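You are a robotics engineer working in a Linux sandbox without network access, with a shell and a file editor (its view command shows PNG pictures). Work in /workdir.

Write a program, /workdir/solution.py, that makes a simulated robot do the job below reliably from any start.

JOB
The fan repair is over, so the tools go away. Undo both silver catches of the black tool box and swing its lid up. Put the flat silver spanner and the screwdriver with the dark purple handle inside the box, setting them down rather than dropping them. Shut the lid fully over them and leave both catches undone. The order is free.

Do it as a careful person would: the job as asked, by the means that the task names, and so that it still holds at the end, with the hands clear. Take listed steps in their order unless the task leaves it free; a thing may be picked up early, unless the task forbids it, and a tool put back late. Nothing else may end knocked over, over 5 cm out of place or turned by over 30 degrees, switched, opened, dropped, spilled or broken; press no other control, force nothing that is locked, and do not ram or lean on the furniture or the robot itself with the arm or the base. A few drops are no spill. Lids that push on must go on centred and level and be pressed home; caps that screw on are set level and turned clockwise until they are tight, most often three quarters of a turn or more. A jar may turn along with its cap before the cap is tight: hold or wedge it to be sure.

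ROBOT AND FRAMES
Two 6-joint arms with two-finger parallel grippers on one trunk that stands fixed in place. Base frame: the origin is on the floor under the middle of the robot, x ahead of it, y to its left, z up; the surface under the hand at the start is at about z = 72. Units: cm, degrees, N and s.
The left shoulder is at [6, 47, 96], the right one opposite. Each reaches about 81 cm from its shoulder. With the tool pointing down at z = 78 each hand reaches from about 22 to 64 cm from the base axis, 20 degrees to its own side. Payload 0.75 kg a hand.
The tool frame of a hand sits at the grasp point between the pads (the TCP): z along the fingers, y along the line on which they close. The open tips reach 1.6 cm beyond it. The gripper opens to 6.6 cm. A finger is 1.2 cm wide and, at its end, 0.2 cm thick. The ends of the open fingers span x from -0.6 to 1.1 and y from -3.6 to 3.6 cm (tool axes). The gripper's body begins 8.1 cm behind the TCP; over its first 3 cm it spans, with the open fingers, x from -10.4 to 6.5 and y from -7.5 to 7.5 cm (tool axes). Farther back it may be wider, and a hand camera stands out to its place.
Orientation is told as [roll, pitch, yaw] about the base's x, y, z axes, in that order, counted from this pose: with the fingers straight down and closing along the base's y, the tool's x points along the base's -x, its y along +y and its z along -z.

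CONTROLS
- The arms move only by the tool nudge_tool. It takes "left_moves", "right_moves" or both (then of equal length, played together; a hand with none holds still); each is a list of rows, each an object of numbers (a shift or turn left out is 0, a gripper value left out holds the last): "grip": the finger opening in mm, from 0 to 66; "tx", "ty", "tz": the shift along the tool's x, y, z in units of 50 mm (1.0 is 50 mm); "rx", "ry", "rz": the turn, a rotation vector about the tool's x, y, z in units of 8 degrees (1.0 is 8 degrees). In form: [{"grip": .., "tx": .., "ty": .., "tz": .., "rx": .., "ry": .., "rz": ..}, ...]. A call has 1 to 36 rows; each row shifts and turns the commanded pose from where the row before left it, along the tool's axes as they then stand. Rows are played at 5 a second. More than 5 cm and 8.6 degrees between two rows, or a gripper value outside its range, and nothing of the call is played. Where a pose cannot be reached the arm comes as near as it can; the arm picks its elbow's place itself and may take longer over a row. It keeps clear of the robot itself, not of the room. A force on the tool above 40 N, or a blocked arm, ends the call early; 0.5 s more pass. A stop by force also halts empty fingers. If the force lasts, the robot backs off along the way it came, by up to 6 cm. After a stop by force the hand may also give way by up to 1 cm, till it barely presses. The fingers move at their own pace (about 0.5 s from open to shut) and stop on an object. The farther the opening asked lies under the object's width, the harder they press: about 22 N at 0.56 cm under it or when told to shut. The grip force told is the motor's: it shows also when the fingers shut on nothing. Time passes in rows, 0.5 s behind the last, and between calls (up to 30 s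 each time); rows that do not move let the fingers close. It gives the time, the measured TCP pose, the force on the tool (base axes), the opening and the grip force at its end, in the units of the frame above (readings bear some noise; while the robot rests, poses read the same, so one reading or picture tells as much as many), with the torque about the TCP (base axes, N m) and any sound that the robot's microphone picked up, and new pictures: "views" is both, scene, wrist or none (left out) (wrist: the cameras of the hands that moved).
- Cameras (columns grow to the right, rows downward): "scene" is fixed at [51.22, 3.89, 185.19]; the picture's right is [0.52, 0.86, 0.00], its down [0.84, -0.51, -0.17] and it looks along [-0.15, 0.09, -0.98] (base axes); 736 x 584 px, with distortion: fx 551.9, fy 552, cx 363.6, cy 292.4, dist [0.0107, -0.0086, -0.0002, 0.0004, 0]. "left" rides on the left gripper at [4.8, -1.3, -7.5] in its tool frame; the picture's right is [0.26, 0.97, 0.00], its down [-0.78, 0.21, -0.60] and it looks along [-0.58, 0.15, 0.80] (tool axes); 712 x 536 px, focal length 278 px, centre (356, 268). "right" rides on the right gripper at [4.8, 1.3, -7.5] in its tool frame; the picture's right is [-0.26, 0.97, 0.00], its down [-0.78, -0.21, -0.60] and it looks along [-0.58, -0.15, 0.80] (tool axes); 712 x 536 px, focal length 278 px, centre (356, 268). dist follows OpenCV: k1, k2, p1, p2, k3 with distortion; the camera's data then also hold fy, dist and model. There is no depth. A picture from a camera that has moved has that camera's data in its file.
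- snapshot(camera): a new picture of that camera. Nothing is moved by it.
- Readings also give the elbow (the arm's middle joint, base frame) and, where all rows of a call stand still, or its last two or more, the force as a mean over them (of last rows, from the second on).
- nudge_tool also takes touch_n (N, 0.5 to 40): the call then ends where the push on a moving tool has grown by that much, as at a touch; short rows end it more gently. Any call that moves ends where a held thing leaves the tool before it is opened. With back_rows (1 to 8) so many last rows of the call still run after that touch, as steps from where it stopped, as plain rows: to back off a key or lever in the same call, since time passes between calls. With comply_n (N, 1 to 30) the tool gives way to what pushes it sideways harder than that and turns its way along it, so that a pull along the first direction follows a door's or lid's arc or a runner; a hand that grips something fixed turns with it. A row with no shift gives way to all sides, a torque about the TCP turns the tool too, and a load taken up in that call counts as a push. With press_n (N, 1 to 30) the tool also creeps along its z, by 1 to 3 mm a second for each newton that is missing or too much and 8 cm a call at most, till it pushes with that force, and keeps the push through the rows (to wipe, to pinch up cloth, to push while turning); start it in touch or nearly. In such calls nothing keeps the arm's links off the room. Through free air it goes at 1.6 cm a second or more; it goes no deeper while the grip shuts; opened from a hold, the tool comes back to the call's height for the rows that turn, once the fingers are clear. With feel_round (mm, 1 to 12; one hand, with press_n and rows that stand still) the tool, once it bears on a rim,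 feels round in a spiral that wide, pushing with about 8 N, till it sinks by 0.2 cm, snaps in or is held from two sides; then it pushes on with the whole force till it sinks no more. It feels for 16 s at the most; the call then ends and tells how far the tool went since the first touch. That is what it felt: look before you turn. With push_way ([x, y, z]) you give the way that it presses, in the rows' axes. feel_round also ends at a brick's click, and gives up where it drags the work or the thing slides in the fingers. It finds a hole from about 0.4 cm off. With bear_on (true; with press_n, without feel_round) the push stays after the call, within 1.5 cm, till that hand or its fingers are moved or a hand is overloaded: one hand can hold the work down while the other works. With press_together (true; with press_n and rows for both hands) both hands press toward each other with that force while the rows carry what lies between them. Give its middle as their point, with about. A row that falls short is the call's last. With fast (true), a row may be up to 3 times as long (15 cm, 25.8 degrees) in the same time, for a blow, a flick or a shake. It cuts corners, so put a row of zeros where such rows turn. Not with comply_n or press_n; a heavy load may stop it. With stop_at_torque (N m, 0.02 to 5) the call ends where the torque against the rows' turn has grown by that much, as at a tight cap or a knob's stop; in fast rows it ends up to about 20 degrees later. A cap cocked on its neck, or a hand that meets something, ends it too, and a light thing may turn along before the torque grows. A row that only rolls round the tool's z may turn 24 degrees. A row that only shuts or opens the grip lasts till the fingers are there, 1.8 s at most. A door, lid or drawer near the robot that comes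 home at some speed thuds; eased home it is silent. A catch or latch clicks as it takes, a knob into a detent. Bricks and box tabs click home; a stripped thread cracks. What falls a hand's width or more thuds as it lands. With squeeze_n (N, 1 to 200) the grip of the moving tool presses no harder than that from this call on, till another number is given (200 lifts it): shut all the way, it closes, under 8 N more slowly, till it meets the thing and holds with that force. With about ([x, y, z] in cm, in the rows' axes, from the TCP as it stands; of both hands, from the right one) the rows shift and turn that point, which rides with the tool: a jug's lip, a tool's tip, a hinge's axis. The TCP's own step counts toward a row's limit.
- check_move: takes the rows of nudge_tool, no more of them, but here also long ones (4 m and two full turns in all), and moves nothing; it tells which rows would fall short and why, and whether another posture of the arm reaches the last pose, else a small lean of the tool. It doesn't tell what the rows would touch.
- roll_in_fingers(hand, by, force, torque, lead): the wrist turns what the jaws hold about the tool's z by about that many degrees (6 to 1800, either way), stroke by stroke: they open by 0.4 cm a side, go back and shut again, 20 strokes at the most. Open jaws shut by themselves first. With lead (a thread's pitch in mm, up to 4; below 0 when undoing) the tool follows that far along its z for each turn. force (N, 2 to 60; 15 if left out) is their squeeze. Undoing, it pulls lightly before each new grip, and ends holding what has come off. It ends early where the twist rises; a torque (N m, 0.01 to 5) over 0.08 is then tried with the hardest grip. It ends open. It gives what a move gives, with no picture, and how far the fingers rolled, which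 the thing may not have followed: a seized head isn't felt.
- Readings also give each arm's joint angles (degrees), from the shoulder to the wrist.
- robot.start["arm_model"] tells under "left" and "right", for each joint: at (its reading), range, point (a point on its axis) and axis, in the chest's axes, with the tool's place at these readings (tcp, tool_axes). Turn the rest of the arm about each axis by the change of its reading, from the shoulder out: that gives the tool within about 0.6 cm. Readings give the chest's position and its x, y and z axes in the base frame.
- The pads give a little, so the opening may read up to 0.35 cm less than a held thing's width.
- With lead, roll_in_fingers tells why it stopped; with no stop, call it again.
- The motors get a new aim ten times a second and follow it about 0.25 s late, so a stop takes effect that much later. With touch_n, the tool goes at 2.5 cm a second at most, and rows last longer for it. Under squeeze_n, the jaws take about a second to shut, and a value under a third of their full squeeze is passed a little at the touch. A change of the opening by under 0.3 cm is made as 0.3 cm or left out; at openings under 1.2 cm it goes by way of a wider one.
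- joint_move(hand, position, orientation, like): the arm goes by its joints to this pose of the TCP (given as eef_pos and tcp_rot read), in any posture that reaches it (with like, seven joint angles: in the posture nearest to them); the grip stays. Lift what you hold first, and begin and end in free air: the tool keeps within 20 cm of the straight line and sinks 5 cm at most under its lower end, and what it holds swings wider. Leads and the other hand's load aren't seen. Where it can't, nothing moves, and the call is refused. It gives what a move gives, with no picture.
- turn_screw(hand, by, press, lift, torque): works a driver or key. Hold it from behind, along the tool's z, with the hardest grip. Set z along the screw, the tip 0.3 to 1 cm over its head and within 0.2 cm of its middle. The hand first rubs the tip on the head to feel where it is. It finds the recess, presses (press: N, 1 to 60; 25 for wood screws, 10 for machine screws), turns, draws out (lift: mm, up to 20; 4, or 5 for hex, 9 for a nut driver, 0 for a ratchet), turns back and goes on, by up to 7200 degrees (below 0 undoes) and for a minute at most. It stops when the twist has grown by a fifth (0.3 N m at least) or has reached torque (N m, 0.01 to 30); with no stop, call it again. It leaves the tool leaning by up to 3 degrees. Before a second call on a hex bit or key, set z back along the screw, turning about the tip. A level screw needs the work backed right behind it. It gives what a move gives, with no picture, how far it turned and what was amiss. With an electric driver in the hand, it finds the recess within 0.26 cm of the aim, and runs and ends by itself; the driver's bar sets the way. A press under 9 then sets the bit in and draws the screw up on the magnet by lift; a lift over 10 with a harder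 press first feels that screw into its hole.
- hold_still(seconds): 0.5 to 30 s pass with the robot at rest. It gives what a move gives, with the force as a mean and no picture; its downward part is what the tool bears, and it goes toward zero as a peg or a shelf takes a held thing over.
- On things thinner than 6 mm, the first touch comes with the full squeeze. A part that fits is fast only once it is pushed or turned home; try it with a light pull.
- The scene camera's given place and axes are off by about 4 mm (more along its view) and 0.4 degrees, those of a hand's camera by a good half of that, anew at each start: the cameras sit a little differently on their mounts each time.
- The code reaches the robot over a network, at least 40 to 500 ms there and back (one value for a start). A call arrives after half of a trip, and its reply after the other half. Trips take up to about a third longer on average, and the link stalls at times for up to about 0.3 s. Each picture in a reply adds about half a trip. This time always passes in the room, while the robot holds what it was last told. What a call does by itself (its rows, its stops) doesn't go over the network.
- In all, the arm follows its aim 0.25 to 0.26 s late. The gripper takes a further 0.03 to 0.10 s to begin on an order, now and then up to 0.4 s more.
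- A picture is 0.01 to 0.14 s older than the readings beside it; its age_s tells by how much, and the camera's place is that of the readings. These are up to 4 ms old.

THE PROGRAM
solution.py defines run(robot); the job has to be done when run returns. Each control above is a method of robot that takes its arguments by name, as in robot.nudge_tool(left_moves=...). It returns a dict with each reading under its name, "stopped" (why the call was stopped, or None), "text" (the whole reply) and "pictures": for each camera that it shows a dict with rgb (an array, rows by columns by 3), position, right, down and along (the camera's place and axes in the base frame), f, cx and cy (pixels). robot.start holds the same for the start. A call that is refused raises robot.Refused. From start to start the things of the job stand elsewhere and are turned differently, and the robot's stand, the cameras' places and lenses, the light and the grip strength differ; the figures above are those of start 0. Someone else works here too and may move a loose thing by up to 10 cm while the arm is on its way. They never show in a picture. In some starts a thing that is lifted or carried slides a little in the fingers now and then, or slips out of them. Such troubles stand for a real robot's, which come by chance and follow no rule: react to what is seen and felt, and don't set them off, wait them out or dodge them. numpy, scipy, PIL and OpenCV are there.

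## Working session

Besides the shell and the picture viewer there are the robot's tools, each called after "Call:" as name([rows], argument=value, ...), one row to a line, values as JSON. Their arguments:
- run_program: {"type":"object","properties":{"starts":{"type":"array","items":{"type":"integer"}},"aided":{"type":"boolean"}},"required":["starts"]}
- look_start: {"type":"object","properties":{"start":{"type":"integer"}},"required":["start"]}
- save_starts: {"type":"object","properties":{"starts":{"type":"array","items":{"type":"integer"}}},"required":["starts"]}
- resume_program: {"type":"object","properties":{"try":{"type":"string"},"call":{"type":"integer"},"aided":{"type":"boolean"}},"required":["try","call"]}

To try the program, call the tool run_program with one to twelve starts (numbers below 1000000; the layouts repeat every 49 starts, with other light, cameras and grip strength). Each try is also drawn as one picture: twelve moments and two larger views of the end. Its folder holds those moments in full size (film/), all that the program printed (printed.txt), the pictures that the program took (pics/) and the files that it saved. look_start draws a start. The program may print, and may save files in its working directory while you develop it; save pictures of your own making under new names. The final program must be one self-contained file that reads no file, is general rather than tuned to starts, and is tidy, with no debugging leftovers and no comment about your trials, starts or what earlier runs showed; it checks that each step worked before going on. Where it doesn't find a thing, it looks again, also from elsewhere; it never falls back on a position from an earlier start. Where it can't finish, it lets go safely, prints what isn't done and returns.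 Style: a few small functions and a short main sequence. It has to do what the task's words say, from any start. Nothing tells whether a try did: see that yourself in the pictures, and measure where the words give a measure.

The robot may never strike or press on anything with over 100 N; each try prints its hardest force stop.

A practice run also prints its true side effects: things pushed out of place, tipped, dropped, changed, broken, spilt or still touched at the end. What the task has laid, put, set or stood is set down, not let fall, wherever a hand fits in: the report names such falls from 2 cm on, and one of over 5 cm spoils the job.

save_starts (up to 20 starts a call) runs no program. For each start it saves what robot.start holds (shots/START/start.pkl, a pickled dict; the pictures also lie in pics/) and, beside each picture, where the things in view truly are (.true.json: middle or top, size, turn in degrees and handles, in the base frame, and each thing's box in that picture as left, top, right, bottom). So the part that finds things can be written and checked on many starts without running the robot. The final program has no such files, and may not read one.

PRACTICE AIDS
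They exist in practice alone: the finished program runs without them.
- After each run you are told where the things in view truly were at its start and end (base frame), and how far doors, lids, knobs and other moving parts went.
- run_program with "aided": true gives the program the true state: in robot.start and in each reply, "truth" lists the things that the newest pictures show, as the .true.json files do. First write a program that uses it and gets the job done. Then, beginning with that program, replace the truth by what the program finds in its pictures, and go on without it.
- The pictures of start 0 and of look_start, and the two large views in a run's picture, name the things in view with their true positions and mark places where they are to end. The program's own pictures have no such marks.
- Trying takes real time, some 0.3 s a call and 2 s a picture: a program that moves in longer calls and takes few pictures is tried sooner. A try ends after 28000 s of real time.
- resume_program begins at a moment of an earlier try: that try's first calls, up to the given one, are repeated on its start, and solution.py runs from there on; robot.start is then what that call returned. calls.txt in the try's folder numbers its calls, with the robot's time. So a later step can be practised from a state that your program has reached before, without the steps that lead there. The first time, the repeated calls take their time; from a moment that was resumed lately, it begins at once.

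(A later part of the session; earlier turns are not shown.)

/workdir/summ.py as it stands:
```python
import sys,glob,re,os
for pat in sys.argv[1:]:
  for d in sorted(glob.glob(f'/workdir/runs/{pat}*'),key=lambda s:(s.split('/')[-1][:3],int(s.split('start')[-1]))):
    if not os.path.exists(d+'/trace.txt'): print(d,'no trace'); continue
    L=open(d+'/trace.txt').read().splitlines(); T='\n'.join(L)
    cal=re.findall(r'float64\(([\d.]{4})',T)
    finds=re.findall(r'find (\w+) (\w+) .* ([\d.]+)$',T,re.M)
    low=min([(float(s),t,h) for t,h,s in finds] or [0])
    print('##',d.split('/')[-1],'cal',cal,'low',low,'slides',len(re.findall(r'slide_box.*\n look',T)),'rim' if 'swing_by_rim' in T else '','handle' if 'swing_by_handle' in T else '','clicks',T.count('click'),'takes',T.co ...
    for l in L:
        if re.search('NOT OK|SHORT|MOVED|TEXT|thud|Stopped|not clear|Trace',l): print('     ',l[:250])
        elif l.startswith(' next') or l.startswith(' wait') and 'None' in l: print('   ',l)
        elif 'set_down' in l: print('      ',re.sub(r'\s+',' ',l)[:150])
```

```bash
cd /workdir; python summ.py 045 | cut -c1-260
```

```text
## 045_start50 cal ['0.55'] low (0.52, 'scr', 'None') slides 0 rim  clicks 2 takes 6 sets 3
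     next spa l [10  0] 0 -> [28.  2. 72.] -100 0 9s
        set_down l 296.0 err [ 0.2 -0.3 0.1] gap 3.25 ner [27.9, 2.0, 72.4] 80.0 t1 ver [31.8, 26.3, 73.5] 113.0 t0 
     next spa r [ 20 180] 0 -> [49.5 -5.4 72.4] -126 10 4s
        set_down r 348.2 err [0.4 0.2 0.2] gap 3.35 ner [49.5, -5.4, 72.8] 54.0 t1 ver [31.8, 26.3, 73.5] 113.0 t0 
     next scr l [-10   0] 15 -> [49.1 -8.3 72.4] -111 30 18s
        set_down l 417.1 err [ 0.2 -0.1 0.3] gap 4.28 ner [49.7, -5.5, 72.8] 54.0 t1 ver [48.8, -8.2, 74.3] -113.0 t33 
## 045_start52 cal ['0.58'] low (0.68, 'scr', 'None') slides 2 rim  clicks 2 takes 6 sets 3
     wait scr None 33s
     wait scr None 21s
      MOVED tool box [45.6 -7.4 78.1] [49.  -7.3 78.1] slide_box 219.8
     next spa l [ 10 180] 0 -> [28. -8. 72.] 80 0 9s
        set_down l 330.1 err [ 0.2 -0.4 0.2] gap 3.28 ner [28.5, -7.7, 72.4] -99.0 t1 ver [25.9, 4.2, 73.5] 72.0 t0 
     next spa r [-10   0] 0 -> [48.1 -7.5 72.4] 142 -10 5s
        set_down r 382.3 err [0.2 0.5 0.2] gap 3.28 ner [48.7, -6.9, 72.8] -37.0 t1 ver [25.9, 4.2, 73.5] 72.0 t0 
     next scr r [0 0] 15 -> [ 49.2 -15.1  72.4] -97 10 5s
        set_down r 436.5 err [ 0.1 -0. -0.1] gap 4.35 ner [48.7, -6.9, 72.8] -37.0 t1 ver [49.8, -15.0, 73.6] -97.0 t28 
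         swing_by_rim r 477.1 err [-0.  -0.4 -0.3] gap 6.5 l 100.0 r 100.0 lid -0.0 box [48.1, -7.4, 78.1] -97.0 t0 heard: thud 
      MOVED spanner [48.7 -7.  72.8] [46.8 -7.3 72.8] slide_box 501.2
      MOVED cross-head screwdriver [ 49.8 -15.   73.6] [ 48.2 -15.3  73.6] slide_box 501.2
      MOVED tape measure [ 52.7 -16.9  75.7] [ 51.2 -17.1  75.7] slide_box 501.2
      MOVED pliers [ 43.6 -14.8  73.2] [ 42.  -15.4  73.2] slide_box 501.2
      MOVED masking tape [49.5  3.5 73.6] [47.3  3.2 73.6] slide_box 501.2
## 045_start53 cal ['0.58'] low (0.56, 'spa', 'r') slides 0 rim  clicks 2 takes 6 sets 3
     next spa l [ 20 180] 0 -> [30. -8. 72.] 100 0 7s
        set_down l 307.8 err [ 0. -0.4 0.2] gap 3.29 ner [29.8, -8.4, 72.4] -79.0 t1 ver [33.6, -0.7, 73.5] -71.0 t0 
     next spa r [ 10 180] 0 -> [54.5 -8.7 72.4] -102 10 3s
        set_down r 368.3 err [0.4 0.3 0.3] gap 3.27 ner [54.6, -8.3, 72.8] 77.0 t1 ver [33.6, -0.7, 73.5] -71.0 t0 
     next scr r [  0 180] 35 -> [ 54.6 -11.7  72.4] -87 20 10s
        set_down r 432.5 err [0.4 0.2 0.3] gap 4.35 ner [54.7, -8.3, 72.8] 77.0 t1 ver [55.1, -12.1, 74.2] -91.0 t32 
## 045_start56 cal ['0.62'] low (0.56, 'scr', 'None') slides 0 rim  clicks 2 takes 6 sets 3
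     next spa l [ 10 180] 0 -> [28.  6. 72.] -160 0 10s
        set_down l 281.8 err [ 0.1 -0.3 0.1] gap 3.31 ner [28.3, 5.7, 72.4] -160.0 t1 ver [28.0, 11.4, 73.5] -163.0 t0 
     next spa r [ 10 180] 0 -> [ 44.5 -15.4  72.4] -12 0 6s
        set_down r 337.8 err [0.4 0.3 0.4] gap 3.26 ner [45.2, -15.3, 72.8] -11.0 t1 ver [28.0, 11.4, 73.5] -163.0 t0 
     next scr r [ 30 180] -10 -> [ 44.5 -15.4  72.4] 152 0 18s
        set_down r 403.3 err [0.1 0.1 0.1] gap 4.43 ner [45.4, -15.2, 72.8] -11.0 t1 ver [43.6, -15.5, 74.1] 154.0 t25 
      MOVED pliers [ 41.4 -25.1  73.2] [ 39.9 -24.8  73.2] swing_by_rim 444.7
      MOVED tape measure [ 50.7 -24.7  75.7] [ 49.2 -24.9  75.7] swing_by_rim 444.7
## 045_start57 cal ['0.50'] low (0.4, 'scr', 'None') slides 0 rim  clicks 2 takes 4 sets 2
     next spa l [-10 180] 0 -> [54.7 -1.4 72.4] -111 30 8s
        set_down l 285.2 err [ 0.2 -0.1 0.3] gap 3.28 ner [55.2, -2.4, 72.8] -112.0 t1 ver [31.1, 17.3, 73.5] 100.0 t0 
     next scr r [-10   0] -25 -> [53.   2.9 72.4] 128 -30 18s
        set_down r 360.7 err [0.3 0. 0.5] gap 4.4 ner [55.2, -2.4, 72.8] -112.0 t1 ver [54.2, 2.6, 74.9] 133.0 t31 
## 045_start58 cal ['0.55'] low (0.56, 'scr', 'None') slides 0 rim  clicks 2 takes 12 sets 5
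     next scr l [10  0] 25 -> [32. 20. 72.] -120 0 21s
        set_down l 168.0 err [-0. -0.1 -0. ] gap 4.36 ner [37.3, 29.7, 72.4] 128.0 t1 ver [32.0, 19.2, 73.3] -120.0 t30 
     next spa l [0 0] 0 -> [30. -2. 72.] -100 0 5s
      TEXT ['left_force: [-0.2, -0.7, 3.6]', 'left_grip_force: 0.4', 'stopped in row 8 (left hand): the force on the tool passed its limit at 40 N (the readings are from after the stop); the commanded pose is now the measured one'] [ 29.  28. 118.   1.  33
         come_down l 299.0 err [ 0.9 -0.7  1.9] gap 3.28 ner [37.3, 29.7, 72.4] 128.0 t1 ver [32.8, 18.6, 73.3] -122.0 t30  NOT OK stopped in row 8 (left hand): the force on the tool passed its limit at 40 N (the readings are from after the stop); the comm
     next spa l [  0 180] 0 -> [30. -2. 72.] 80 0 6s
     next spa l [  0 180] 0 -> [30. -2. 72.] 80 0 6s
        set_down l 379.4 err [ 0.3 -0.3 0.1] gap 3.28 ner [29.9, -2.9, 72.4] -100.0 t1 ver [32.7, 18.7, 73.3] -124.0 t30 
     next spa r [0 0] 0 -> [51.3 -4.  72.4] -28 20 4s
        set_down r 432.5 err [-0. 0.4 0.1] gap 3.26 ner [50.4, -3.6, 72.8] 153.0 t1 ver [32.7, 18.7, 73.3] -124.0 t30 
     next scr l [ 10 180] 0 -> [30.  0. 72.] 100 0 8s
        set_down l 487.6 err [ 0.2 -0.1 -0. ] gap 4.43 ner [50.4, -3.6, 72.8] 153.0 t1 ver [30.0, 0.0, 73.3] 100.0 t30 
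     next scr r [ 10 180] 0 -> [ 52.6 -13.   72.4] -88 10 10s
        set_down r 549.1 err [ 0.4 -0. 0.1] gap 4.43 ner [50.4, -3.6, 72.8] 153.0 t1 ver [53.0, -13.5, 73.5] -89.0 t27 
## 045_start60 cal ['0.52'] low (0.57, 'scr', 'None') slides 0 rim  clicks 2 takes 12 sets 5
     next scr l [10  0] 15 -> [42. 24. 72.] -140 0 24s
        set_down l 186.4 err [ 0.3 -0.1 0.1] gap 4.42 ner [24.9, 20.3, 72.4] -91.0 t1 ver [42.5, 23.9, 73.3] -139.0 t30 
     next spa l [  0 180] -6 -> [30. -2. 72.] 80 0 6s
     next spa l [ 10 180] 0 -> [30. -6. 72.] 100 0 6s
        set_down l 399.4 err [ 0. -0.3 0.1] gap 3.26 ner [30.2, -6.6, 72.4] 101.0 t1 ver [42.5, 23.9, 73.3] -139.0 t30 
     next spa r [-10   0] 0 -> [50.5 -6.3 72.4] 151 -10 4s
        set_down r 455.1 err [0.2 0.2 0. ] gap 3.33 ner [51.2, -5.6, 72.8] 153.0 t1 ver [42.5, 23.9, 73.3] -139.0 t30 
     next scr l [-10   0] 0 -> [ 30. -10.  72.] -80 0 8s
        set_down l 516.1 err [ 0. -0.4 0.1] gap 4.38 ner [51.2, -5.6, 72.8] 153.0 t1 ver [30.6, -10.3, 73.3] -77.0 t30 
     next scr r [0 0] 0 -> [ 51.6 -13.8  72.4] -88 10 4s
        set_down r 564.7 err [0.2 0. 0. ] gap 4.42 ner [51.2, -5.6, 72.8] 153.0 t1 ver [52.3, -13.5, 73.6] -89.0 t27 
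## 045_start61 cal ['0.51'] low (0.65, 'scr', 'None') slides 4  handle clicks 2 takes 2 sets 1
     next scr l [  0 180] -15 -> [46. 28. 72.] -140 0 10s
        set_down l 171.0 err [ 0.1 -0. 0. ] gap 4.42 ner [25.7, 26.4, 72.4] -95.0 t1 ver [45.6, 27.5, 73.3] -141.0 t30 
      TEXT ['left_force: [-1.6, 0.5, 0.5]', 'left_grip_force: 30.3', 'stopped in row 3 (left hand): the force on the tool passed its limit at 40 N (the readings are from after the stop); the commanded pose is now the measured one'] [ 46.  52.  43.  31.  55
         swing_by_handle l 373.7 err [-0.   0.  -0.1] gap 2.21 l 100.0 r 100.0 lid -0.0 box [45.2, -4.9, 78.1] 105.0 t0  NOT OK stopped in row 3 (left hand): the force on the tool passed its limit at 40 N (the readings are from after the stop); the command
      TEXT ['left_force: [-5.4, 3.4, 0.2]', 'left_grip_force: 30.2', 'stopped in row 3 (left hand): the force on the tool passed its limit at 40 N (the readings are from after the stop); the commanded pose is now the measured one'] [ 47.  52.  43.  29.  55
         swing_by_handle l 374.9 err [ 6.3  1.7 -5.3] gap 2.21 l 100.0 r 100.0 lid 0.8 box [45.2, -4.9, 78.1] 105.0 t0  NOT OK stopped in row 3 (left hand): the force on the tool passed its limit at 40 N (the readings are from after the stop); the commande
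      TEXT ['left_force: [-0.5, -1.1, 0.2]', 'left_grip_force: 29.5', 'stopped in row 6 (left hand): the force on the tool passed its limit at 40 N (the readings are from after the stop); the commanded pose is now the measured one'] [ 47.  52.  44.  29.  5
         swing_by_handle l 399.3 err [ 6.1  1.7 -5.4] gap 2.21 l 100.0 r 100.0 lid -0.0 box [45.2, -4.9, 78.1] 105.0 t0  NOT OK stopped in row 6 (left hand): the force on the tool passed its limit at 40 N (the readings are from after the stop); the command
      TEXT ['left_force: [-20.5, 18.5, -1.5]', 'left_grip_force: 29.5', 'stopped in row 4 (left hand): the force on the tool passed its limit at 40 N (the readings are from after the stop); the commanded pose is now the measured one'] [ 47.  52.  44.  30. 
         swing_by_handle l 423.3 err [ 6.4  1.8 -5.4] gap 2.21 l 100.0 r 100.0 lid -0.0 box [45.2, -4.8, 78.1] 105.0 t0  NOT OK stopped in row 4 (left hand): the force on the tool passed its limit at 40 N (the readings are from after the stop); the command
      TEXT ['left_force: [-6.5, 4.5, -0.4]', 'left_grip_force: 30.3', 'stopped in row 7 (left hand): the force on the tool passed its limit at 40 N (the readings are from after the stop); the commanded pose is now the measured one'] [ 47.  51.  45.  28.  5
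         swing_by_handle l 446.9 err [ 6.2  1.6 -5.1] gap 2.2 l 100.0 r 100.0 lid -0.0 box [45.2, -4.8, 78.1] 105.0 t0  NOT OK stopped in row 7 (left hand): the force on the tool passed its limit at 40 N (the readings are from after the stop); the commande
      Stopped: the lid did not follow. Not done: open the lid, put the tools in, shut the lid.
```

```bash
cd /workdir; cut -c1-230 runs/045_start61/trace.txt
```

```text
cal 20 (array([ 45.8 ,  -4.74, 185.9 ]), np.float64(0.5190096306259008)) [array([ 0.2, -0.1, -0.2, -1.4, -0.3, -0. ]), array([ 0.8,  0.1,  0.6, -0.8, -2.8,  0.1])]
saved s0 t 114.7
== find the box [45.8  -4.74  5.9 ]
 find spa None [26.  27.1 84. ] 0.83
 find scr None [ 27.9   4.2 108. ] 0.88
saved s1 t 114.7
== find the tools [45.78 -4.73  5.96]
 find spa None [26.  27.1 84. ] 0.83
 wait spa l [0 0] 3 -> [45.8  4.3 72.4] -114 10 8s
 find scr None [ 27.9   4.2 108. ] 0.88
 next scr l [  0 180] -15 -> [46. 28. 72.] -140 0 10s
 find scr l [ 27.7   3.8 108. ] 1.54
   come_down l 149.8 err [ 0.2 -0.   0.4] gap 4.37 ner [25.7, 26.4, 72.4] -95.0 t1 ver [27.4, 3.9, 73.5] 107.0 t0  
   take_up l 151.1 err [ 0.2 -0.1  0.3] gap 4.37 ner [25.7, 26.4, 72.4] -95.0 t1 ver [27.4, 3.9, 73.5] 107.0 t0  
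   take_up l 153.5 err [0.1 0.2 0.1] gap 2.72 ner [25.7, 26.4, 72.4] -95.0 t1 ver [27.7, 4.3, 73.6] 107.0 t3  
   come_down l 168.4 err [0.5 0.  0.6] gap 2.7 ner [25.7, 26.4, 72.4] -95.0 t1 ver [45.7, 27.4, 73.4] -141.0 t19  
   set_down l 171.0 err [ 0.1 -0.   0. ] gap 4.42 ner [25.7, 26.4, 72.4] -95.0 t1 ver [45.6, 27.5, 73.3] -141.0 t30  
 find scr l [ 46.  28. 219.] 1.05
 find scr None [ 46.2  28.3 219. ] 0.65
 wait scr l [0 0] 0 -> [44.2  1.1 72.4] -114 10 10s
saved s2 t 180.7
== clear the tools out of the way [45.79 -4.74  5.93]
   slide_box r 199.9 err [-0.1  0.   0.3] gap 6.59 l 0.0 r 0.0 lid -0.0 box [44.8, -5.1, 78.1] 81.0 t0  
   slide_box r 204.8 err [ 0.1 -0.   0.2] gap 6.59 l 0.0 r 0.0 lid -0.0 box [44.8, -5.1, 78.1] 81.0 t0  
 look [45.04 -4.6  -9.26] 0 [0.9, 0.28]
   undo_catch r 230.8 err [ 0.2 -0.1  0.6] gap 0.0 l 99.9 r 0.0 lid -0.0 box [44.8, -5.1, 78.1] 81.0 t0 heard: click 
   undo_catch r 232.2 err [ 0.1 -0.2  0.2] gap 0.0 l 99.9 r 0.0 lid -0.0 box [44.8, -5.1, 78.1] 81.0 t0  
   slide_box l 254.5 err [ 0.2 -0.2  0.6] gap 6.59 l 99.9 r 0.0 lid -0.0 box [45.0, -5.1, 78.1] 88.0 t0  
   slide_box l 261.6 err [0. 0. 0.] gap 6.59 l 100.0 r 0.0 lid -0.0 box [44.8, -5.1, 78.1] 107.0 t0  
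 look [45.   -4.69 16.77] 0 [0.86, 0.24]
   slide_box l 285.0 err [-0.  0. -0.] gap 6.59 l 100.0 r 0.0 lid -0.0 box [44.7, -5.2, 78.1] 109.0 t0  
   slide_box l 288.6 err [ 0.   0.  -0.2] gap 6.59 l 100.0 r 0.0 lid -0.0 box [44.7, -5.2, 78.1] 109.0 t0  
 look [44.85 -4.78 19.32] 0 [0.84, 0.24]
   undo_catch l 315.7 err [0.2 0.3 0.2] gap 0.0 l 100.0 r 99.9 lid -0.0 box [44.7, -5.2, 78.1] 109.0 t0 heard: click 
   undo_catch l 317.1 err [0.1 0.2 0.1] gap 0.0 l 100.0 r 99.9 lid -0.0 box [44.7, -5.2, 78.1] 109.0 t0  
   slide_box r 339.1 err [-0.  -0.1  0.2] gap 6.48 l 100.0 r 99.9 lid -0.0 box [45.3, -4.9, 78.1] 105.0 t0  
   slide_box r 342.7 err [-0.1 -0.1  0.1] gap 6.48 l 100.0 r 99.9 lid -0.0 box [45.3, -4.9, 78.1] 105.0 t0  
 look [45.47 -4.46 15.11] 0 [0.9, 0.25]
saved s3 t 348.7
== undo the catches [45.46 -4.44 15.11]
 find spa None [26.  27.1 84. ] 0.84
 wait spa l [0 0] 3 -> [41.8  5.4 72.4] -29 0 5s
 find scr None [ 46.2  28.3 219. ] 0.65
 wait scr l [0 0] 0 -> [45.4  3.3 72.4] -44 0 5s
TEXT ['left_force: [-1.6, 0.5, 0.5]', 'left_grip_force: 30.3', 'stopped in row 3 (left hand): the force on the tool passed its limit at 40 N (the readings are from after the stop); the commanded pose is now the measured one'] [ 46
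   swing_by_handle l 373.7 err [-0.   0.  -0.1] gap 2.21 l 100.0 r 100.0 lid -0.0 box [45.2, -4.9, 78.1] 105.0 t0  NOT OK stopped in row 3 (left hand): the force on the tool passed its limit at 40 N (the readings are from after th
TEXT ['left_force: [-5.4, 3.4, 0.2]', 'left_grip_force: 30.2', 'stopped in row 3 (left hand): the force on the tool passed its limit at 40 N (the readings are from after the stop); the commanded pose is now the measured one'] [ 47
   swing_by_handle l 374.9 err [ 6.3  1.7 -5.3] gap 2.21 l 100.0 r 100.0 lid 0.8 box [45.2, -4.9, 78.1] 105.0 t0  NOT OK stopped in row 3 (left hand): the force on the tool passed its limit at 40 N (the readings are from after the
   swing_by_handle l 376.1 err [-0.1 -0.1  0.3] gap 5.52 l 100.0 r 100.0 lid -0.0 box [45.2, -4.9, 78.1] 105.0 t0  
 look [45.42 -4.44 15.04] 0 [0.91, 0.26]
   swing_by_handle l 397.7 err [-0.1  0.  -0.2] gap 2.21 l 100.0 r 100.0 lid -0.0 box [45.2, -4.9, 78.1] 105.0 t0  
TEXT ['left_force: [-0.5, -1.1, 0.2]', 'left_grip_force: 29.5', 'stopped in row 6 (left hand): the force on the tool passed its limit at 40 N (the readings are from after the stop); the commanded pose is now the measured one'] [ 4
   swing_by_handle l 399.3 err [ 6.1  1.7 -5.4] gap 2.21 l 100.0 r 100.0 lid -0.0 box [45.2, -4.9, 78.1] 105.0 t0  NOT OK stopped in row 6 (left hand): the force on the tool passed its limit at 40 N (the readings are from after th
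   swing_by_handle l 400.5 err [ 0.  -0.1  0.3] gap 5.52 l 100.0 r 100.0 lid -0.0 box [45.2, -4.9, 78.1] 105.0 t0  
 look [45.42 -4.42 15.06] 0 [0.91, 0.26]
   swing_by_handle l 422.0 err [-0.   0.  -0.1] gap 2.21 l 100.0 r 100.0 lid -0.0 box [45.2, -4.9, 78.1] 105.0 t0  
TEXT ['left_force: [-20.5, 18.5, -1.5]', 'left_grip_force: 29.5', 'stopped in row 4 (left hand): the force on the tool passed its limit at 40 N (the readings are from after the stop); the commanded pose is now the measured one'] [
   swing_by_handle l 423.3 err [ 6.4  1.8 -5.4] gap 2.21 l 100.0 r 100.0 lid -0.0 box [45.2, -4.8, 78.1] 105.0 t0  NOT OK stopped in row 4 (left hand): the force on the tool passed its limit at 40 N (the readings are from after th
   swing_by_handle l 424.5 err [ 0.1 -0.2  0.8] gap 5.52 l 100.0 r 100.0 lid -0.0 box [45.2, -4.8, 78.1] 105.0 t0  
 look [45.37 -4.38 15.03] 0 [0.9, 0.26]
   swing_by_handle l 445.0 err [ 0.  -0.   0.1] gap 2.21 l 100.0 r 100.0 lid -0.0 box [45.2, -4.8, 78.1] 105.0 t0  
TEXT ['left_force: [-6.5, 4.5, -0.4]', 'left_grip_force: 30.3', 'stopped in row 7 (left hand): the force on the tool passed its limit at 40 N (the readings are from after the stop); the commanded pose is now the measured one'] [ 4
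   swing_by_handle l 446.9 err [ 6.2  1.6 -5.1] gap 2.2 l 100.0 r 100.0 lid -0.0 box [45.2, -4.8, 78.1] 105.0 t0  NOT OK stopped in row 7 (left hand): the force on the tool passed its limit at 40 N (the readings are from after the
   swing_by_handle l 448.1 err [-0.  -0.1  0.4] gap 5.5 l 100.0 r 100.0 lid -0.0 box [45.2, -4.8, 78.1] 105.0 t0  
Stopped: the lid did not follow. Not done: open the lid, put the tools in, shut the lid.
   let_go l 451.2 err [-0.1  0.   0.7] gap 5.5 l 100.0 r 100.0 lid -0.0 box [45.2, -4.8, 78.1] 105.0 t0  
   let_go r 459.2 err [-0.2  0.1  0. ] gap 6.48 l 100.0 r 100.0 lid -0.0 box [45.2, -4.8, 78.1] 105.0 t0  
```

View /workdir/runs/045_start61/film.png

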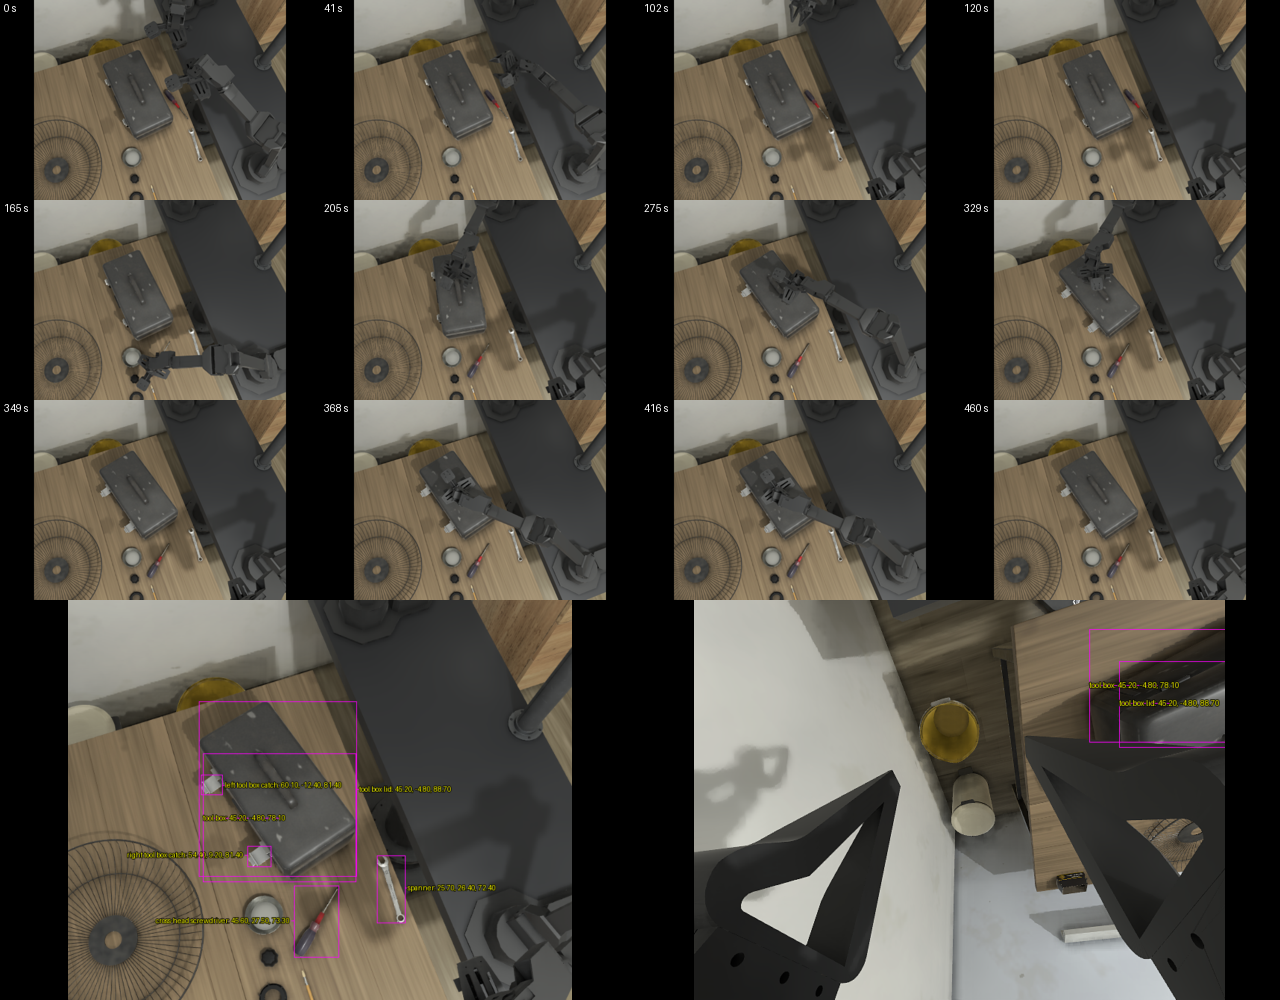

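```bash
cd /workdir; ls runs/045_start61 | head -20; grep TEXT runs/045_start61/trace.txt | cut -c1-400; grep -n "TEXT" runs/0[23]*/trace.txt runs/04*/trace.txt | cut -c1-140,230-400 | head -40; grep -h "swing_by_handle" runs/0[234]*/trace.txt | cut -c1-150 | head -60
```

```text
calls.txt
film
film.png
pics
printed.txt
s0.pkl
s1.pkl
s2.pkl
s3.pkl
solution.py
trace.txt
views.pkl
TEXT ['left_force: [-1.6, 0.5, 0.5]', 'left_grip_force: 30.3', 'stopped in row 3 (left hand): the force on the tool passed its limit at 40 N (the readings are from after the stop); the commanded pose is now the measured one'] [ 46.  52.  43.  31.  55. -36.]
TEXT ['left_force: [-5.4, 3.4, 0.2]', 'left_grip_force: 30.2', 'stopped in row 3 (left hand): the force on the tool passed its limit at 40 N (the readings are from after the stop); the commanded pose is now the measured one'] [ 47.  52.  43.  29.  55. -36.]
TEXT ['left_force: [-0.5, -1.1, 0.2]', 'left_grip_force: 29.5', 'stopped in row 6 (left hand): the force on the tool passed its limit at 40 N (the readings are from after the stop); the commanded pose is now the measured one'] [ 47.  52.  44.  29.  54. -36.]
TEXT ['left_force: [-20.5, 18.5, -1.5]', 'left_grip_force: 29.5', 'stopped in row 4 (left hand): the force on the tool passed its limit at 40 N (the readings are from after the stop); the commanded pose is now the measured one'] [ 47.  52.  44.  30.  55. -36.]
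TEXT ['left_force: [-6.5, 4.5, -0.4]', 'left_grip_force: 30.3', 'stopped in row 7 (left hand): the force on the tool passed its limit at 40 N (the readings are from after the stop); the commanded pose is now the measured one'] [ 47.  51.  45.  28.  53. -36.]
runs/032_start21/trace.txt:33:TEXT ['left_force: [0.4, -0.1, 3.8]', 'left_grip_force: 0.0', 'stopped in row 2 (left hand): the force on the is now the measured one'] [ 19.  29. 120.   0.  31.  10.]
runs/032_start6/trace.txt:48:TEXT ['left_force: [-3.0, 0.4, -1.0]', 'left_grip_force: 0.1', 'stopped in row 2 (left hand): the force on the is now the measured one'] [  26.   28.  128.   31.   37. -142.]
runs/033_start26/trace.txt:22:TEXT ['right_force: [0.0, -2.5, 2.9]', 'right_grip_force: 0.0', 'stopped in row 8 (right hand): the force on tse is now the measured one'] [  32.   31.  135.   90.   40. -110.]
runs/034_start24/trace.txt:22:TEXT ['left_force: [1.7, -2.0, 5.7]', 'left_grip_force: 0.0', "left hand out of reach, approached as far as threes)"] [ 63.  46.  70.  28.  70. -39.]
runs/034_start24/trace.txt:27:TEXT ['left_force: [1.6, -2.7, 5.8]', 'left_grip_force: 0.1', "left hand out of reach, approached as far as threes)"] [ 64.  48.  62.  23.  82. 149.]
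runs/034_start24/trace.txt:32:TEXT ['left_force: [1.7, -2.5, 5.0]', 'left_grip_force: 0.0', "left hand out of reach, approached as far as threes)"] [ 65.  52.  57.  22.  83. -33.]
runs/034_start24/trace.txt:37:TEXT ['left_force: [1.9, -1.3, 4.9]', 'left_grip_force: 0.0', "left hand out of reach, approached as far as threes)"] [ 65.  49.  60.  23.  82. 149.]
runs/034_start24/trace.txt:42:TEXT ['left_force: [2.1, -2.4, 5.0]', 'left_grip_force: 0.0', "left hand out of reach, approached as far as threes)"] [ 63.  47.  70.  28.  70. -40.]
runs/034_start24/trace.txt:47:TEXT ['left_force: [1.6, -2.6, 4.2]', 'left_grip_force: 0.0', "left hand out of reach, approached as far as threes)"] [ 64.  51.  61.  23.  80. 148.]
runs/034_start24/trace.txt:52:TEXT ['left_force: [2.0, -3.3, 5.0]', 'left_grip_force: 0.1', "left hand out of reach, approached as far as threes)"] [ 65.  53.  57.  22.  83. -33.]
runs/034_start24/trace.txt:57:TEXT ['left_force: [-0.2, 1.9, 4.9]', 'left_grip_force: 0.2', "left hand out of reach, approached as far as threes)"] [ 63.  41.  75.  29.  69. 144.]
runs/034_start24/trace.txt:74:TEXT ['left_force: [1.8, -2.1, 5.4]', 'left_grip_force: 0.0', "left hand out of reach, approached as far as threes)"] [ 65.  52.  57.  22.  84. -33.]
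runs/034_start24/trace.txt:79:TEXT ['left_force: [2.2, -1.5, 5.4]', 'left_grip_force: 0.0', "left hand out of reach, approached as far as threes)"] [ 63.  42.  74.  29.  69. 143.]
runs/034_start24/trace.txt:84:TEXT ['left_force: [-0.3, -1.4, 4.6]', 'left_grip_force: 0.0', "left hand out of reach, approached as far as tgrees)"] [ 63.  45.  72.  29.  68. -38.]
runs/034_start24/trace.txt:89:TEXT ['left_force: [1.5, -2.8, 5.4]', 'left_grip_force: 0.0', "left hand out of reach, approached as far as threes)"] [ 64.  49.  62.  23.  81. 149.]
runs/034_start24/trace.txt:97:TEXT ['left_force: [2.1, -1.4, 5.4]', 'left_grip_force: 0.1', "left hand out of reach, approached as far as threes)"] [ 63.  41.  74.  29.  69. 144.]
runs/034_start24/trace.txt:117:TEXT ['left_force: [0.1, -2.6, -8.8]', 'left_grip_force: 25.9'] [ 63.  39.  62.  26.  82. -34.]
runs/034_start24/trace.txt:122:TEXT ['left_force: [1.8, -2.0, 5.6]', 'left_grip_force: 0.1', "left hand out of reach, approached as far as tgrees)"] [ 63.  46.  70.  29.  70. -40.]
runs/037_start1/trace.txt:43:TEXT ['left_force: [-11.9, 16.0, 1.9]', 'left_grip_force: 21.4', 'stopped in row 7 (left hand): the held thing 
runs/038_start17/trace.txt:48:TEXT ['right_force: [-13.2, -7.9, 0.2]', 'right_grip_force: 25.6', 'stopped in row 7 (right hand): the held th -82.]
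runs/039_start37/trace.txt:37:TEXT ['left_force: [0.5, -0.8, 0.4]', 'left_grip_force: 25.7', 'stopped in row 5 (left hand): the held thing l]
runs/039_start37/trace.txt:46:TEXT ['left_force: [-3.9, 3.3, -1.9]', 'left_grip_force: 25.9', 'stopped in row 4 (left hand): the held thing .]
runs/045_start58/trace.txt:42:TEXT ['left_force: [-0.2, -0.7, 3.6]', 'left_grip_force: 0.4', 'stopped in row 8 (left hand): the force on the is now the measured one'] [ 29.  28. 118.   1.  33. -23.]
runs/045_start61/trace.txt:45:TEXT ['left_force: [-1.6, 0.5, 0.5]', 'left_grip_force: 30.3', 'stopped in row 3 (left hand): the force on the is now the measured one'] [ 46.  52.  43.  31.  55. -36.]
runs/045_start61/trace.txt:47:TEXT ['left_force: [-5.4, 3.4, 0.2]', 'left_grip_force: 30.2', 'stopped in row 3 (left hand): the force on the is now the measured one'] [ 47.  52.  43.  29.  55. -36.]
runs/045_start61/trace.txt:52:TEXT ['left_force: [-0.5, -1.1, 0.2]', 'left_grip_force: 29.5', 'stopped in row 6 (left hand): the force on the is now the measured one'] [ 47.  52.  44.  29.  54. -36.]
runs/045_start61/trace.txt:57:TEXT ['left_force: [-20.5, 18.5, -1.5]', 'left_grip_force: 29.5', 'stopped in row 4 (left hand): the force on ose is now the measured one'] [ 47.  52.  44.  30.  55. -36.]
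runs/045_start61/trace.txt:62:TEXT ['left_force: [-6.5, 4.5, -0.4]', 'left_grip_force: 30.3', 'stopped in row 7 (left hand): the force on the is now the measured one'] [ 47.  51.  45.  28.  53. -36.]
   swing_by_handle l 368.2 err [ 0.1  0.1 -0.2] gap 2.21 l 100.0 r 100.0 lid -0.0 box [45.1, -4.9, 78.1] 104.0 t0  
   swing_by_handle l 375.8 err [ 0.4  0.4 -0.2] gap 2.2 l 100.0 r 100.0 lid 53.6 box [44.8, -4.7, 78.1] 104.0 t0  
   swing_by_handle l 380.9 err [0.1 0.1 0.2] gap 2.21 l 100.0 r 100.0 lid 100.5 box [44.7, -4.8, 78.1] 104.0 t0  
   swing_by_handle l 382.3 err [-0.7 -0.2 -0.3] gap 5.47 l 100.0 r 100.0 lid 103.8 box [44.7, -4.8, 78.1] 104.0 t0  
   swing_by_handle l 343.9 err [ 0.  0. -0.] gap 2.21 l 100.0 r 100.0 lid -0.0 box [45.2, -4.9, 78.1] 104.0 t0  
   swing_by_handle l 345.2 err [ 9.6  2.5 -5.8] gap 2.21 l 100.0 r 100.0 lid 1.3 box [45.1, -4.9, 78.1] 104.0 t0  NOT OK stopped in row 4 (left hand):
   swing_by_handle l 346.6 err [ 0.1 -0.   0.3] gap 5.51 l 100.0 r 100.0 lid -0.0 box [45.1, -4.9, 78.1] 104.0 t0  
   swing_by_handle l 372.3 err [ 0.1  0.1 -0.4] gap 2.21 l 100.0 r 100.0 lid -0.0 box [45.1, -4.9, 78.1] 104.0 t0  
   swing_by_handle l 379.8 err [ 0.8  0.6 -0.4] gap 2.2 l 100.0 r 100.0 lid 51.6 box [44.6, -4.7, 78.1] 104.0 t0  
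   swing_by_handle l 385.0 err [-0.1 -0.1 -0.2] gap 2.21 l 100.0 r 100.0 lid 101.9 box [44.5, -5.0, 78.1] 104.0 t0  
   swing_by_handle l 386.4 err [-0.6 -0.2 -0.5] gap 5.49 l 100.0 r 100.0 lid 104.3 box [44.5, -5.0, 78.1] 104.0 t0  
   swing_by_handle l 520.6 err [ 0.2  0.2 -0.4] gap 2.21 l 100.0 r 100.0 lid 103.2 box [44.5, -5.0, 78.1] 104.0 t0  
   swing_by_handle l 528.2 err [ 0.5  0.5 -0.3] gap 2.21 l 100.0 r 100.0 lid 36.5 box [44.4, -4.9, 78.1] 104.0 t0  
   swing_by_handle l 533.4 err [ 0.2  0.7 -0.1] gap 2.21 l 100.0 r 100.0 lid -0.0 box [44.3, -4.6, 78.1] 104.0 t0 heard: thud 
   swing_by_handle l 534.7 err [ 0.5  0.3 -0.1] gap 5.47 l 100.0 r 100.0 lid -0.0 box [44.3, -4.6, 78.1] 104.0 t0  
   swing_by_handle l 332.8 err [-0.  0.  0.] gap 2.21 l 100.0 r 100.0 lid -0.0 box [46.5, -7.7, 78.1] 100.0 t0  
   swing_by_handle l 340.3 err [ 0.8  0.6 -0.7] gap 2.21 l 100.0 r 100.0 lid 33.3 box [46.0, -7.3, 78.1] 100.0 t0  
   swing_by_handle l 347.8 err [0.5 0.5 0.3] gap 2.21 l 100.0 r 100.0 lid 79.5 box [45.9, -7.3, 78.1] 100.0 t0  
   swing_by_handle l 350.4 err [-0.2  0.   0.2] gap 2.21 l 100.0 r 100.0 lid 100.2 box [45.9, -7.5, 78.1] 101.0 t0  
   swing_by_handle l 351.7 err [-0.4 -0.1 -0.6] gap 5.49 l 100.0 r 100.0 lid 102.9 box [45.9, -7.5, 78.1] 101.0 t0  
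   swing_by_handle l 495.0 err [0.3 0.1 0.2] gap 2.21 l 100.0 r 100.0 lid 100.2 box [45.7, -7.5, 78.1] 101.0 t0  
   swing_by_handle l 502.5 err [ 0.4  0.4 -0.2] gap 2.18 l 100.0 r 100.0 lid 43.2 box [45.5, -7.4, 78.1] 100.0 t0  
   swing_by_handle l 509.9 err [ 0.2  0.4 -0.7] gap 2.21 l 100.0 r 100.0 lid 1.0 box [45.4, -7.3, 78.1] 100.0 t0  
   swing_by_handle l 512.9 err [-0.1  0.2  0.1] gap 2.21 l 100.0 r 100.0 lid -0.0 box [45.6, -7.4, 78.1] 100.0 t0  
   swing_by_handle l 514.1 err [0.7 0.5 0.2] gap 5.52 l 100.0 r 100.0 lid -0.0 box [45.6, -7.4, 78.1] 100.0 t0  
   swing_by_handle l 354.4 err [-0.1  0.  -0.1] gap 2.21 l 100.0 r 100.0 lid 0.2 box [47.9, -3.0, 78.1] 107.0 t0  
   swing_by_handle l 361.8 err [ 0.8  0.5 -0.7] gap 2.21 l 100.0 r 100.0 lid 33.3 box [47.6, -2.7, 78.1] 107.0 t0  
   swing_by_handle l 369.2 err [0.5 0.3 0.3] gap 2.21 l 100.0 r 100.0 lid 88.6 box [47.5, -2.9, 78.1] 107.0 t0  
   swing_by_handle l 371.0 err [0.  0.  0.2] gap 2.21 l 100.0 r 100.0 lid 99.6 box [47.5, -2.9, 78.1] 107.0 t0  
   swing_by_handle l 372.2 err [-0.3 -0.2 -0.2] gap 5.47 l 100.0 r 100.0 lid 101.8 box [47.5, -2.9, 78.1] 107.0 t0  
   swing_by_handle l 510.1 err [ 0.1  0.1 -0.2] gap 2.21 l 100.0 r 100.0 lid 102.0 box [47.5, -2.9, 78.1] 107.0 t0  
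   swing_by_handle l 517.5 err [ 0.8  0.4 -0.5] gap 2.21 l 100.0 r 100.0 lid 39.1 box [47.5, -2.8, 78.1] 107.0 t0  
   swing_by_handle l 524.9 err [ 0.1  0.5 -0.9] gap 2.21 l 100.0 r 100.0 lid -0.0 box [47.3, -2.5, 78.1] 107.0 t0  
   swing_by_handle l 527.1 err [-0.1  0.3 -0.2] gap 2.21 l 100.0 r 100.0 lid -0.0 box [47.5, -2.7, 78.1] 107.0 t0  
   swing_by_handle l 528.3 err [0.4 0.2 0.2] gap 5.44 l 100.0 r 100.0 lid -0.0 box [48.1, -2.7, 78.1] 108.0 t0  
   swing_by_handle r 452.3 err [ 0.  -0.1 -0.1] gap 2.21 l 100.0 r 100.0 lid 0.2 box [47.9, -18.5, 78.1] 89.0 t0  
   swing_by_handle r 459.9 err [ 0.2 -0.1 -0.1] gap 2.21 l 100.0 r 100.0 lid 42.0 box [47.9, -18.5, 78.1] 89.0 t0  
   swing_by_handle r 467.4 err [-0.1  0.  -0.2] gap 2.21 l 100.0 r 100.0 lid 98.9 box [47.9, -18.5, 78.1] 89.0 t0  
   swing_by_handle r 469.0 err [-0.1 -0.  -0.3] gap 2.21 l 100.0 r 100.0 lid 103.7 box [47.9, -18.5, 78.1] 89.0 t0  
   swing_by_handle r 470.4 err [-0.1  0.1 -0.1] gap 5.52 l 100.0 r 100.0 lid 104.4 box [47.9, -18.5, 78.1] 89.0 t0  
   swing_by_handle r 388.9 err [-0.1 -0.  -0. ] gap 2.16 l 100.0 r 100.0 lid -0.0 box [42.6, -26.5, 78.1] 36.0 t0  
   swing_by_handle r 396.5 err [ 0.1 -0.4 -0.4] gap 2.19 l 100.0 r 100.0 lid 12.5 box [42.6, -26.5, 78.1] 36.0 t0  
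   swing_by_handle r 404.1 err [ 0.1 -0.1 -0.1] gap 2.19 l 100.0 r 100.0 lid 84.6 box [42.6, -26.5, 78.1] 36.0 t0  
   swing_by_handle r 407.0 err [ 0.   0.  -0.2] gap 2.19 l 100.0 r 100.0 lid 103.4 box [42.6, -26.5, 78.1] 36.0 t0  
   swing_by_handle r 408.5 err [-0.2  0.1 -0.2] gap 5.46 l 100.0 r 100.0 lid 104.8 box [42.6, -26.5, 78.1] 36.0 t0  
   swing_by_handle r 437.4 err [0.1 0.1 0.3] gap 0.0 l 100.0 r 100.0 lid 105.0 box [42.6, -26.5, 78.1] 36.0 t0  
   swing_by_handle r 438.8 err [0.  0.1 0.3] gap 5.46 l 100.0 r 100.0 lid 105.0 box [42.6, -26.5, 78.1] 36.0 t0  
   swing_by_handle r 468.3 err [ 0.2 -0.   0.2] gap 0.0 l 100.0 r 100.0 lid 105.0 box [42.6, -26.5, 78.1] 36.0 t0  
   swing_by_handle r 469.8 err [ 0.2 -0.   0.3] gap 5.52 l 100.0 r 100.0 lid 105.0 box [42.6, -26.5, 78.1] 36.0 t0  
   swing_by_handle r 500.6 err [-0.2  0.   0. ] gap 0.0 l 100.0 r 100.0 lid 105.0 box [42.6, -26.5, 78.1] 36.0 t0  
   swing_by_handle r 502.1 err [-0.2  0.   0. ] gap 5.52 l 100.0 r 100.0 lid 105.0 box [42.6, -26.5, 78.1] 36.0 t0  
   swing_by_handle r 450.9 err [ 0.1 -0.1  0. ] gap 2.21 l 100.0 r 100.0 lid 0.0 box [47.9, -19.1, 78.1] 84.0 t0  
   swing_by_handle r 458.5 err [ 0.3 -0.2 -0. ] gap 2.21 l 100.0 r 100.0 lid 44.3 box [47.9, -19.1, 78.1] 84.0 t0  
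   swing_by_handle r 465.7 err [-0.  -0.1 -0.1] gap 2.21 l 100.0 r 100.0 lid 102.3 box [47.9, -19.1, 78.1] 84.0 t0  
   swing_by_handle r 467.0 err [-0.1  0.  -0.2] gap 5.49 l 100.0 r 100.0 lid 104.0 box [47.9, -19.1, 78.1] 84.0 t0  
   swing_by_handle r 577.7 err [0.1 0.  0. ] gap 2.21 l 100.0 r 100.0 lid 101.5 box [47.6, -19.1, 78.1] 84.0 t0  
   swing_by_handle r 585.3 err [ 0.1 -0.1 -0.1] gap 2.21 l 100.0 r 100.0 lid 41.3 box [47.6, -19.1, 78.1] 84.0 t0  
   swing_by_handle r 592.9 err [ 0.1 -0.1  0.1] gap 2.21 l 100.0 r 100.0 lid -0.0 box [47.6, -19.1, 78.1] 84.0 t0  
   swing_by_handle r 594.2 err [ 0.2 -0.1  0.1] gap 5.5 l 100.0 r 100.0 lid -0.0 box [47.6, -19.1, 78.1] 84.0 t0  
   swing_by_handle r 632.5 err [0.1 0.1 0.1] gap 2.21 l 100.0 r 100.0 lid -0.0 box [47.6, -19.1, 78.1] 84.0 t0  
```

```bash
cd /workdir; cat dev/t19.py; sed -n 1,200p runs/045_start61/calls.txt | sed -n 108,125p
```

```text
exec(open('/workdir/dev/lib.py').read())
def bench_for(n):
    s,th=shot(n)
    class R: start=s
    b=Bench(R); t=th['tool box']; b.box=np.array([*t['centre'][:2],t['yaw']-90.]); b.home=b.box
    return b,s,th
if __name__=='__main__':
  for n in range(40):
    b,s,th=bench_for(n); b.undone=[-1,1]; B=flat_pose(b.box); t=time.time()
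    o=[b.plan(handle_paths(B,lid_swing(np.linspace(0,103,21))),5.5,lid=False)]+[b.plan(rim_paths(B,keyframes(*T)),6.6,lid=False) for T in (LIFT_BY_LIP+SWING_BY_RIM,SWING_BY_RIM[::-1]+LOWER_BY_LIP)]
    print(n,b.box,[(round(float(c),2),a and a.hand[0]) for c,a,_ in o],round(time.time()-t,1))
108 355.6 s snapshot
109 360.9 s snapshot
110 367.9 s nudge_tool
111 368.0 s snapshot
112 369.4 s nudge_tool
113 371.2 s nudge_tool
114 372.4 s nudge_tool
115 373.7 s nudge_tool
116 374.9 s nudge_tool
117 376.1 s nudge_tool
118 378.0 s nudge_tool
119 384.8 s nudge_tool
120 384.9 s snapshot
121 392.0 s nudge_tool
122 392.1 s snapshot
123 393.4 s nudge_tool
124 395.2 s nudge_tool
125 396.4 s nudge_tool
```

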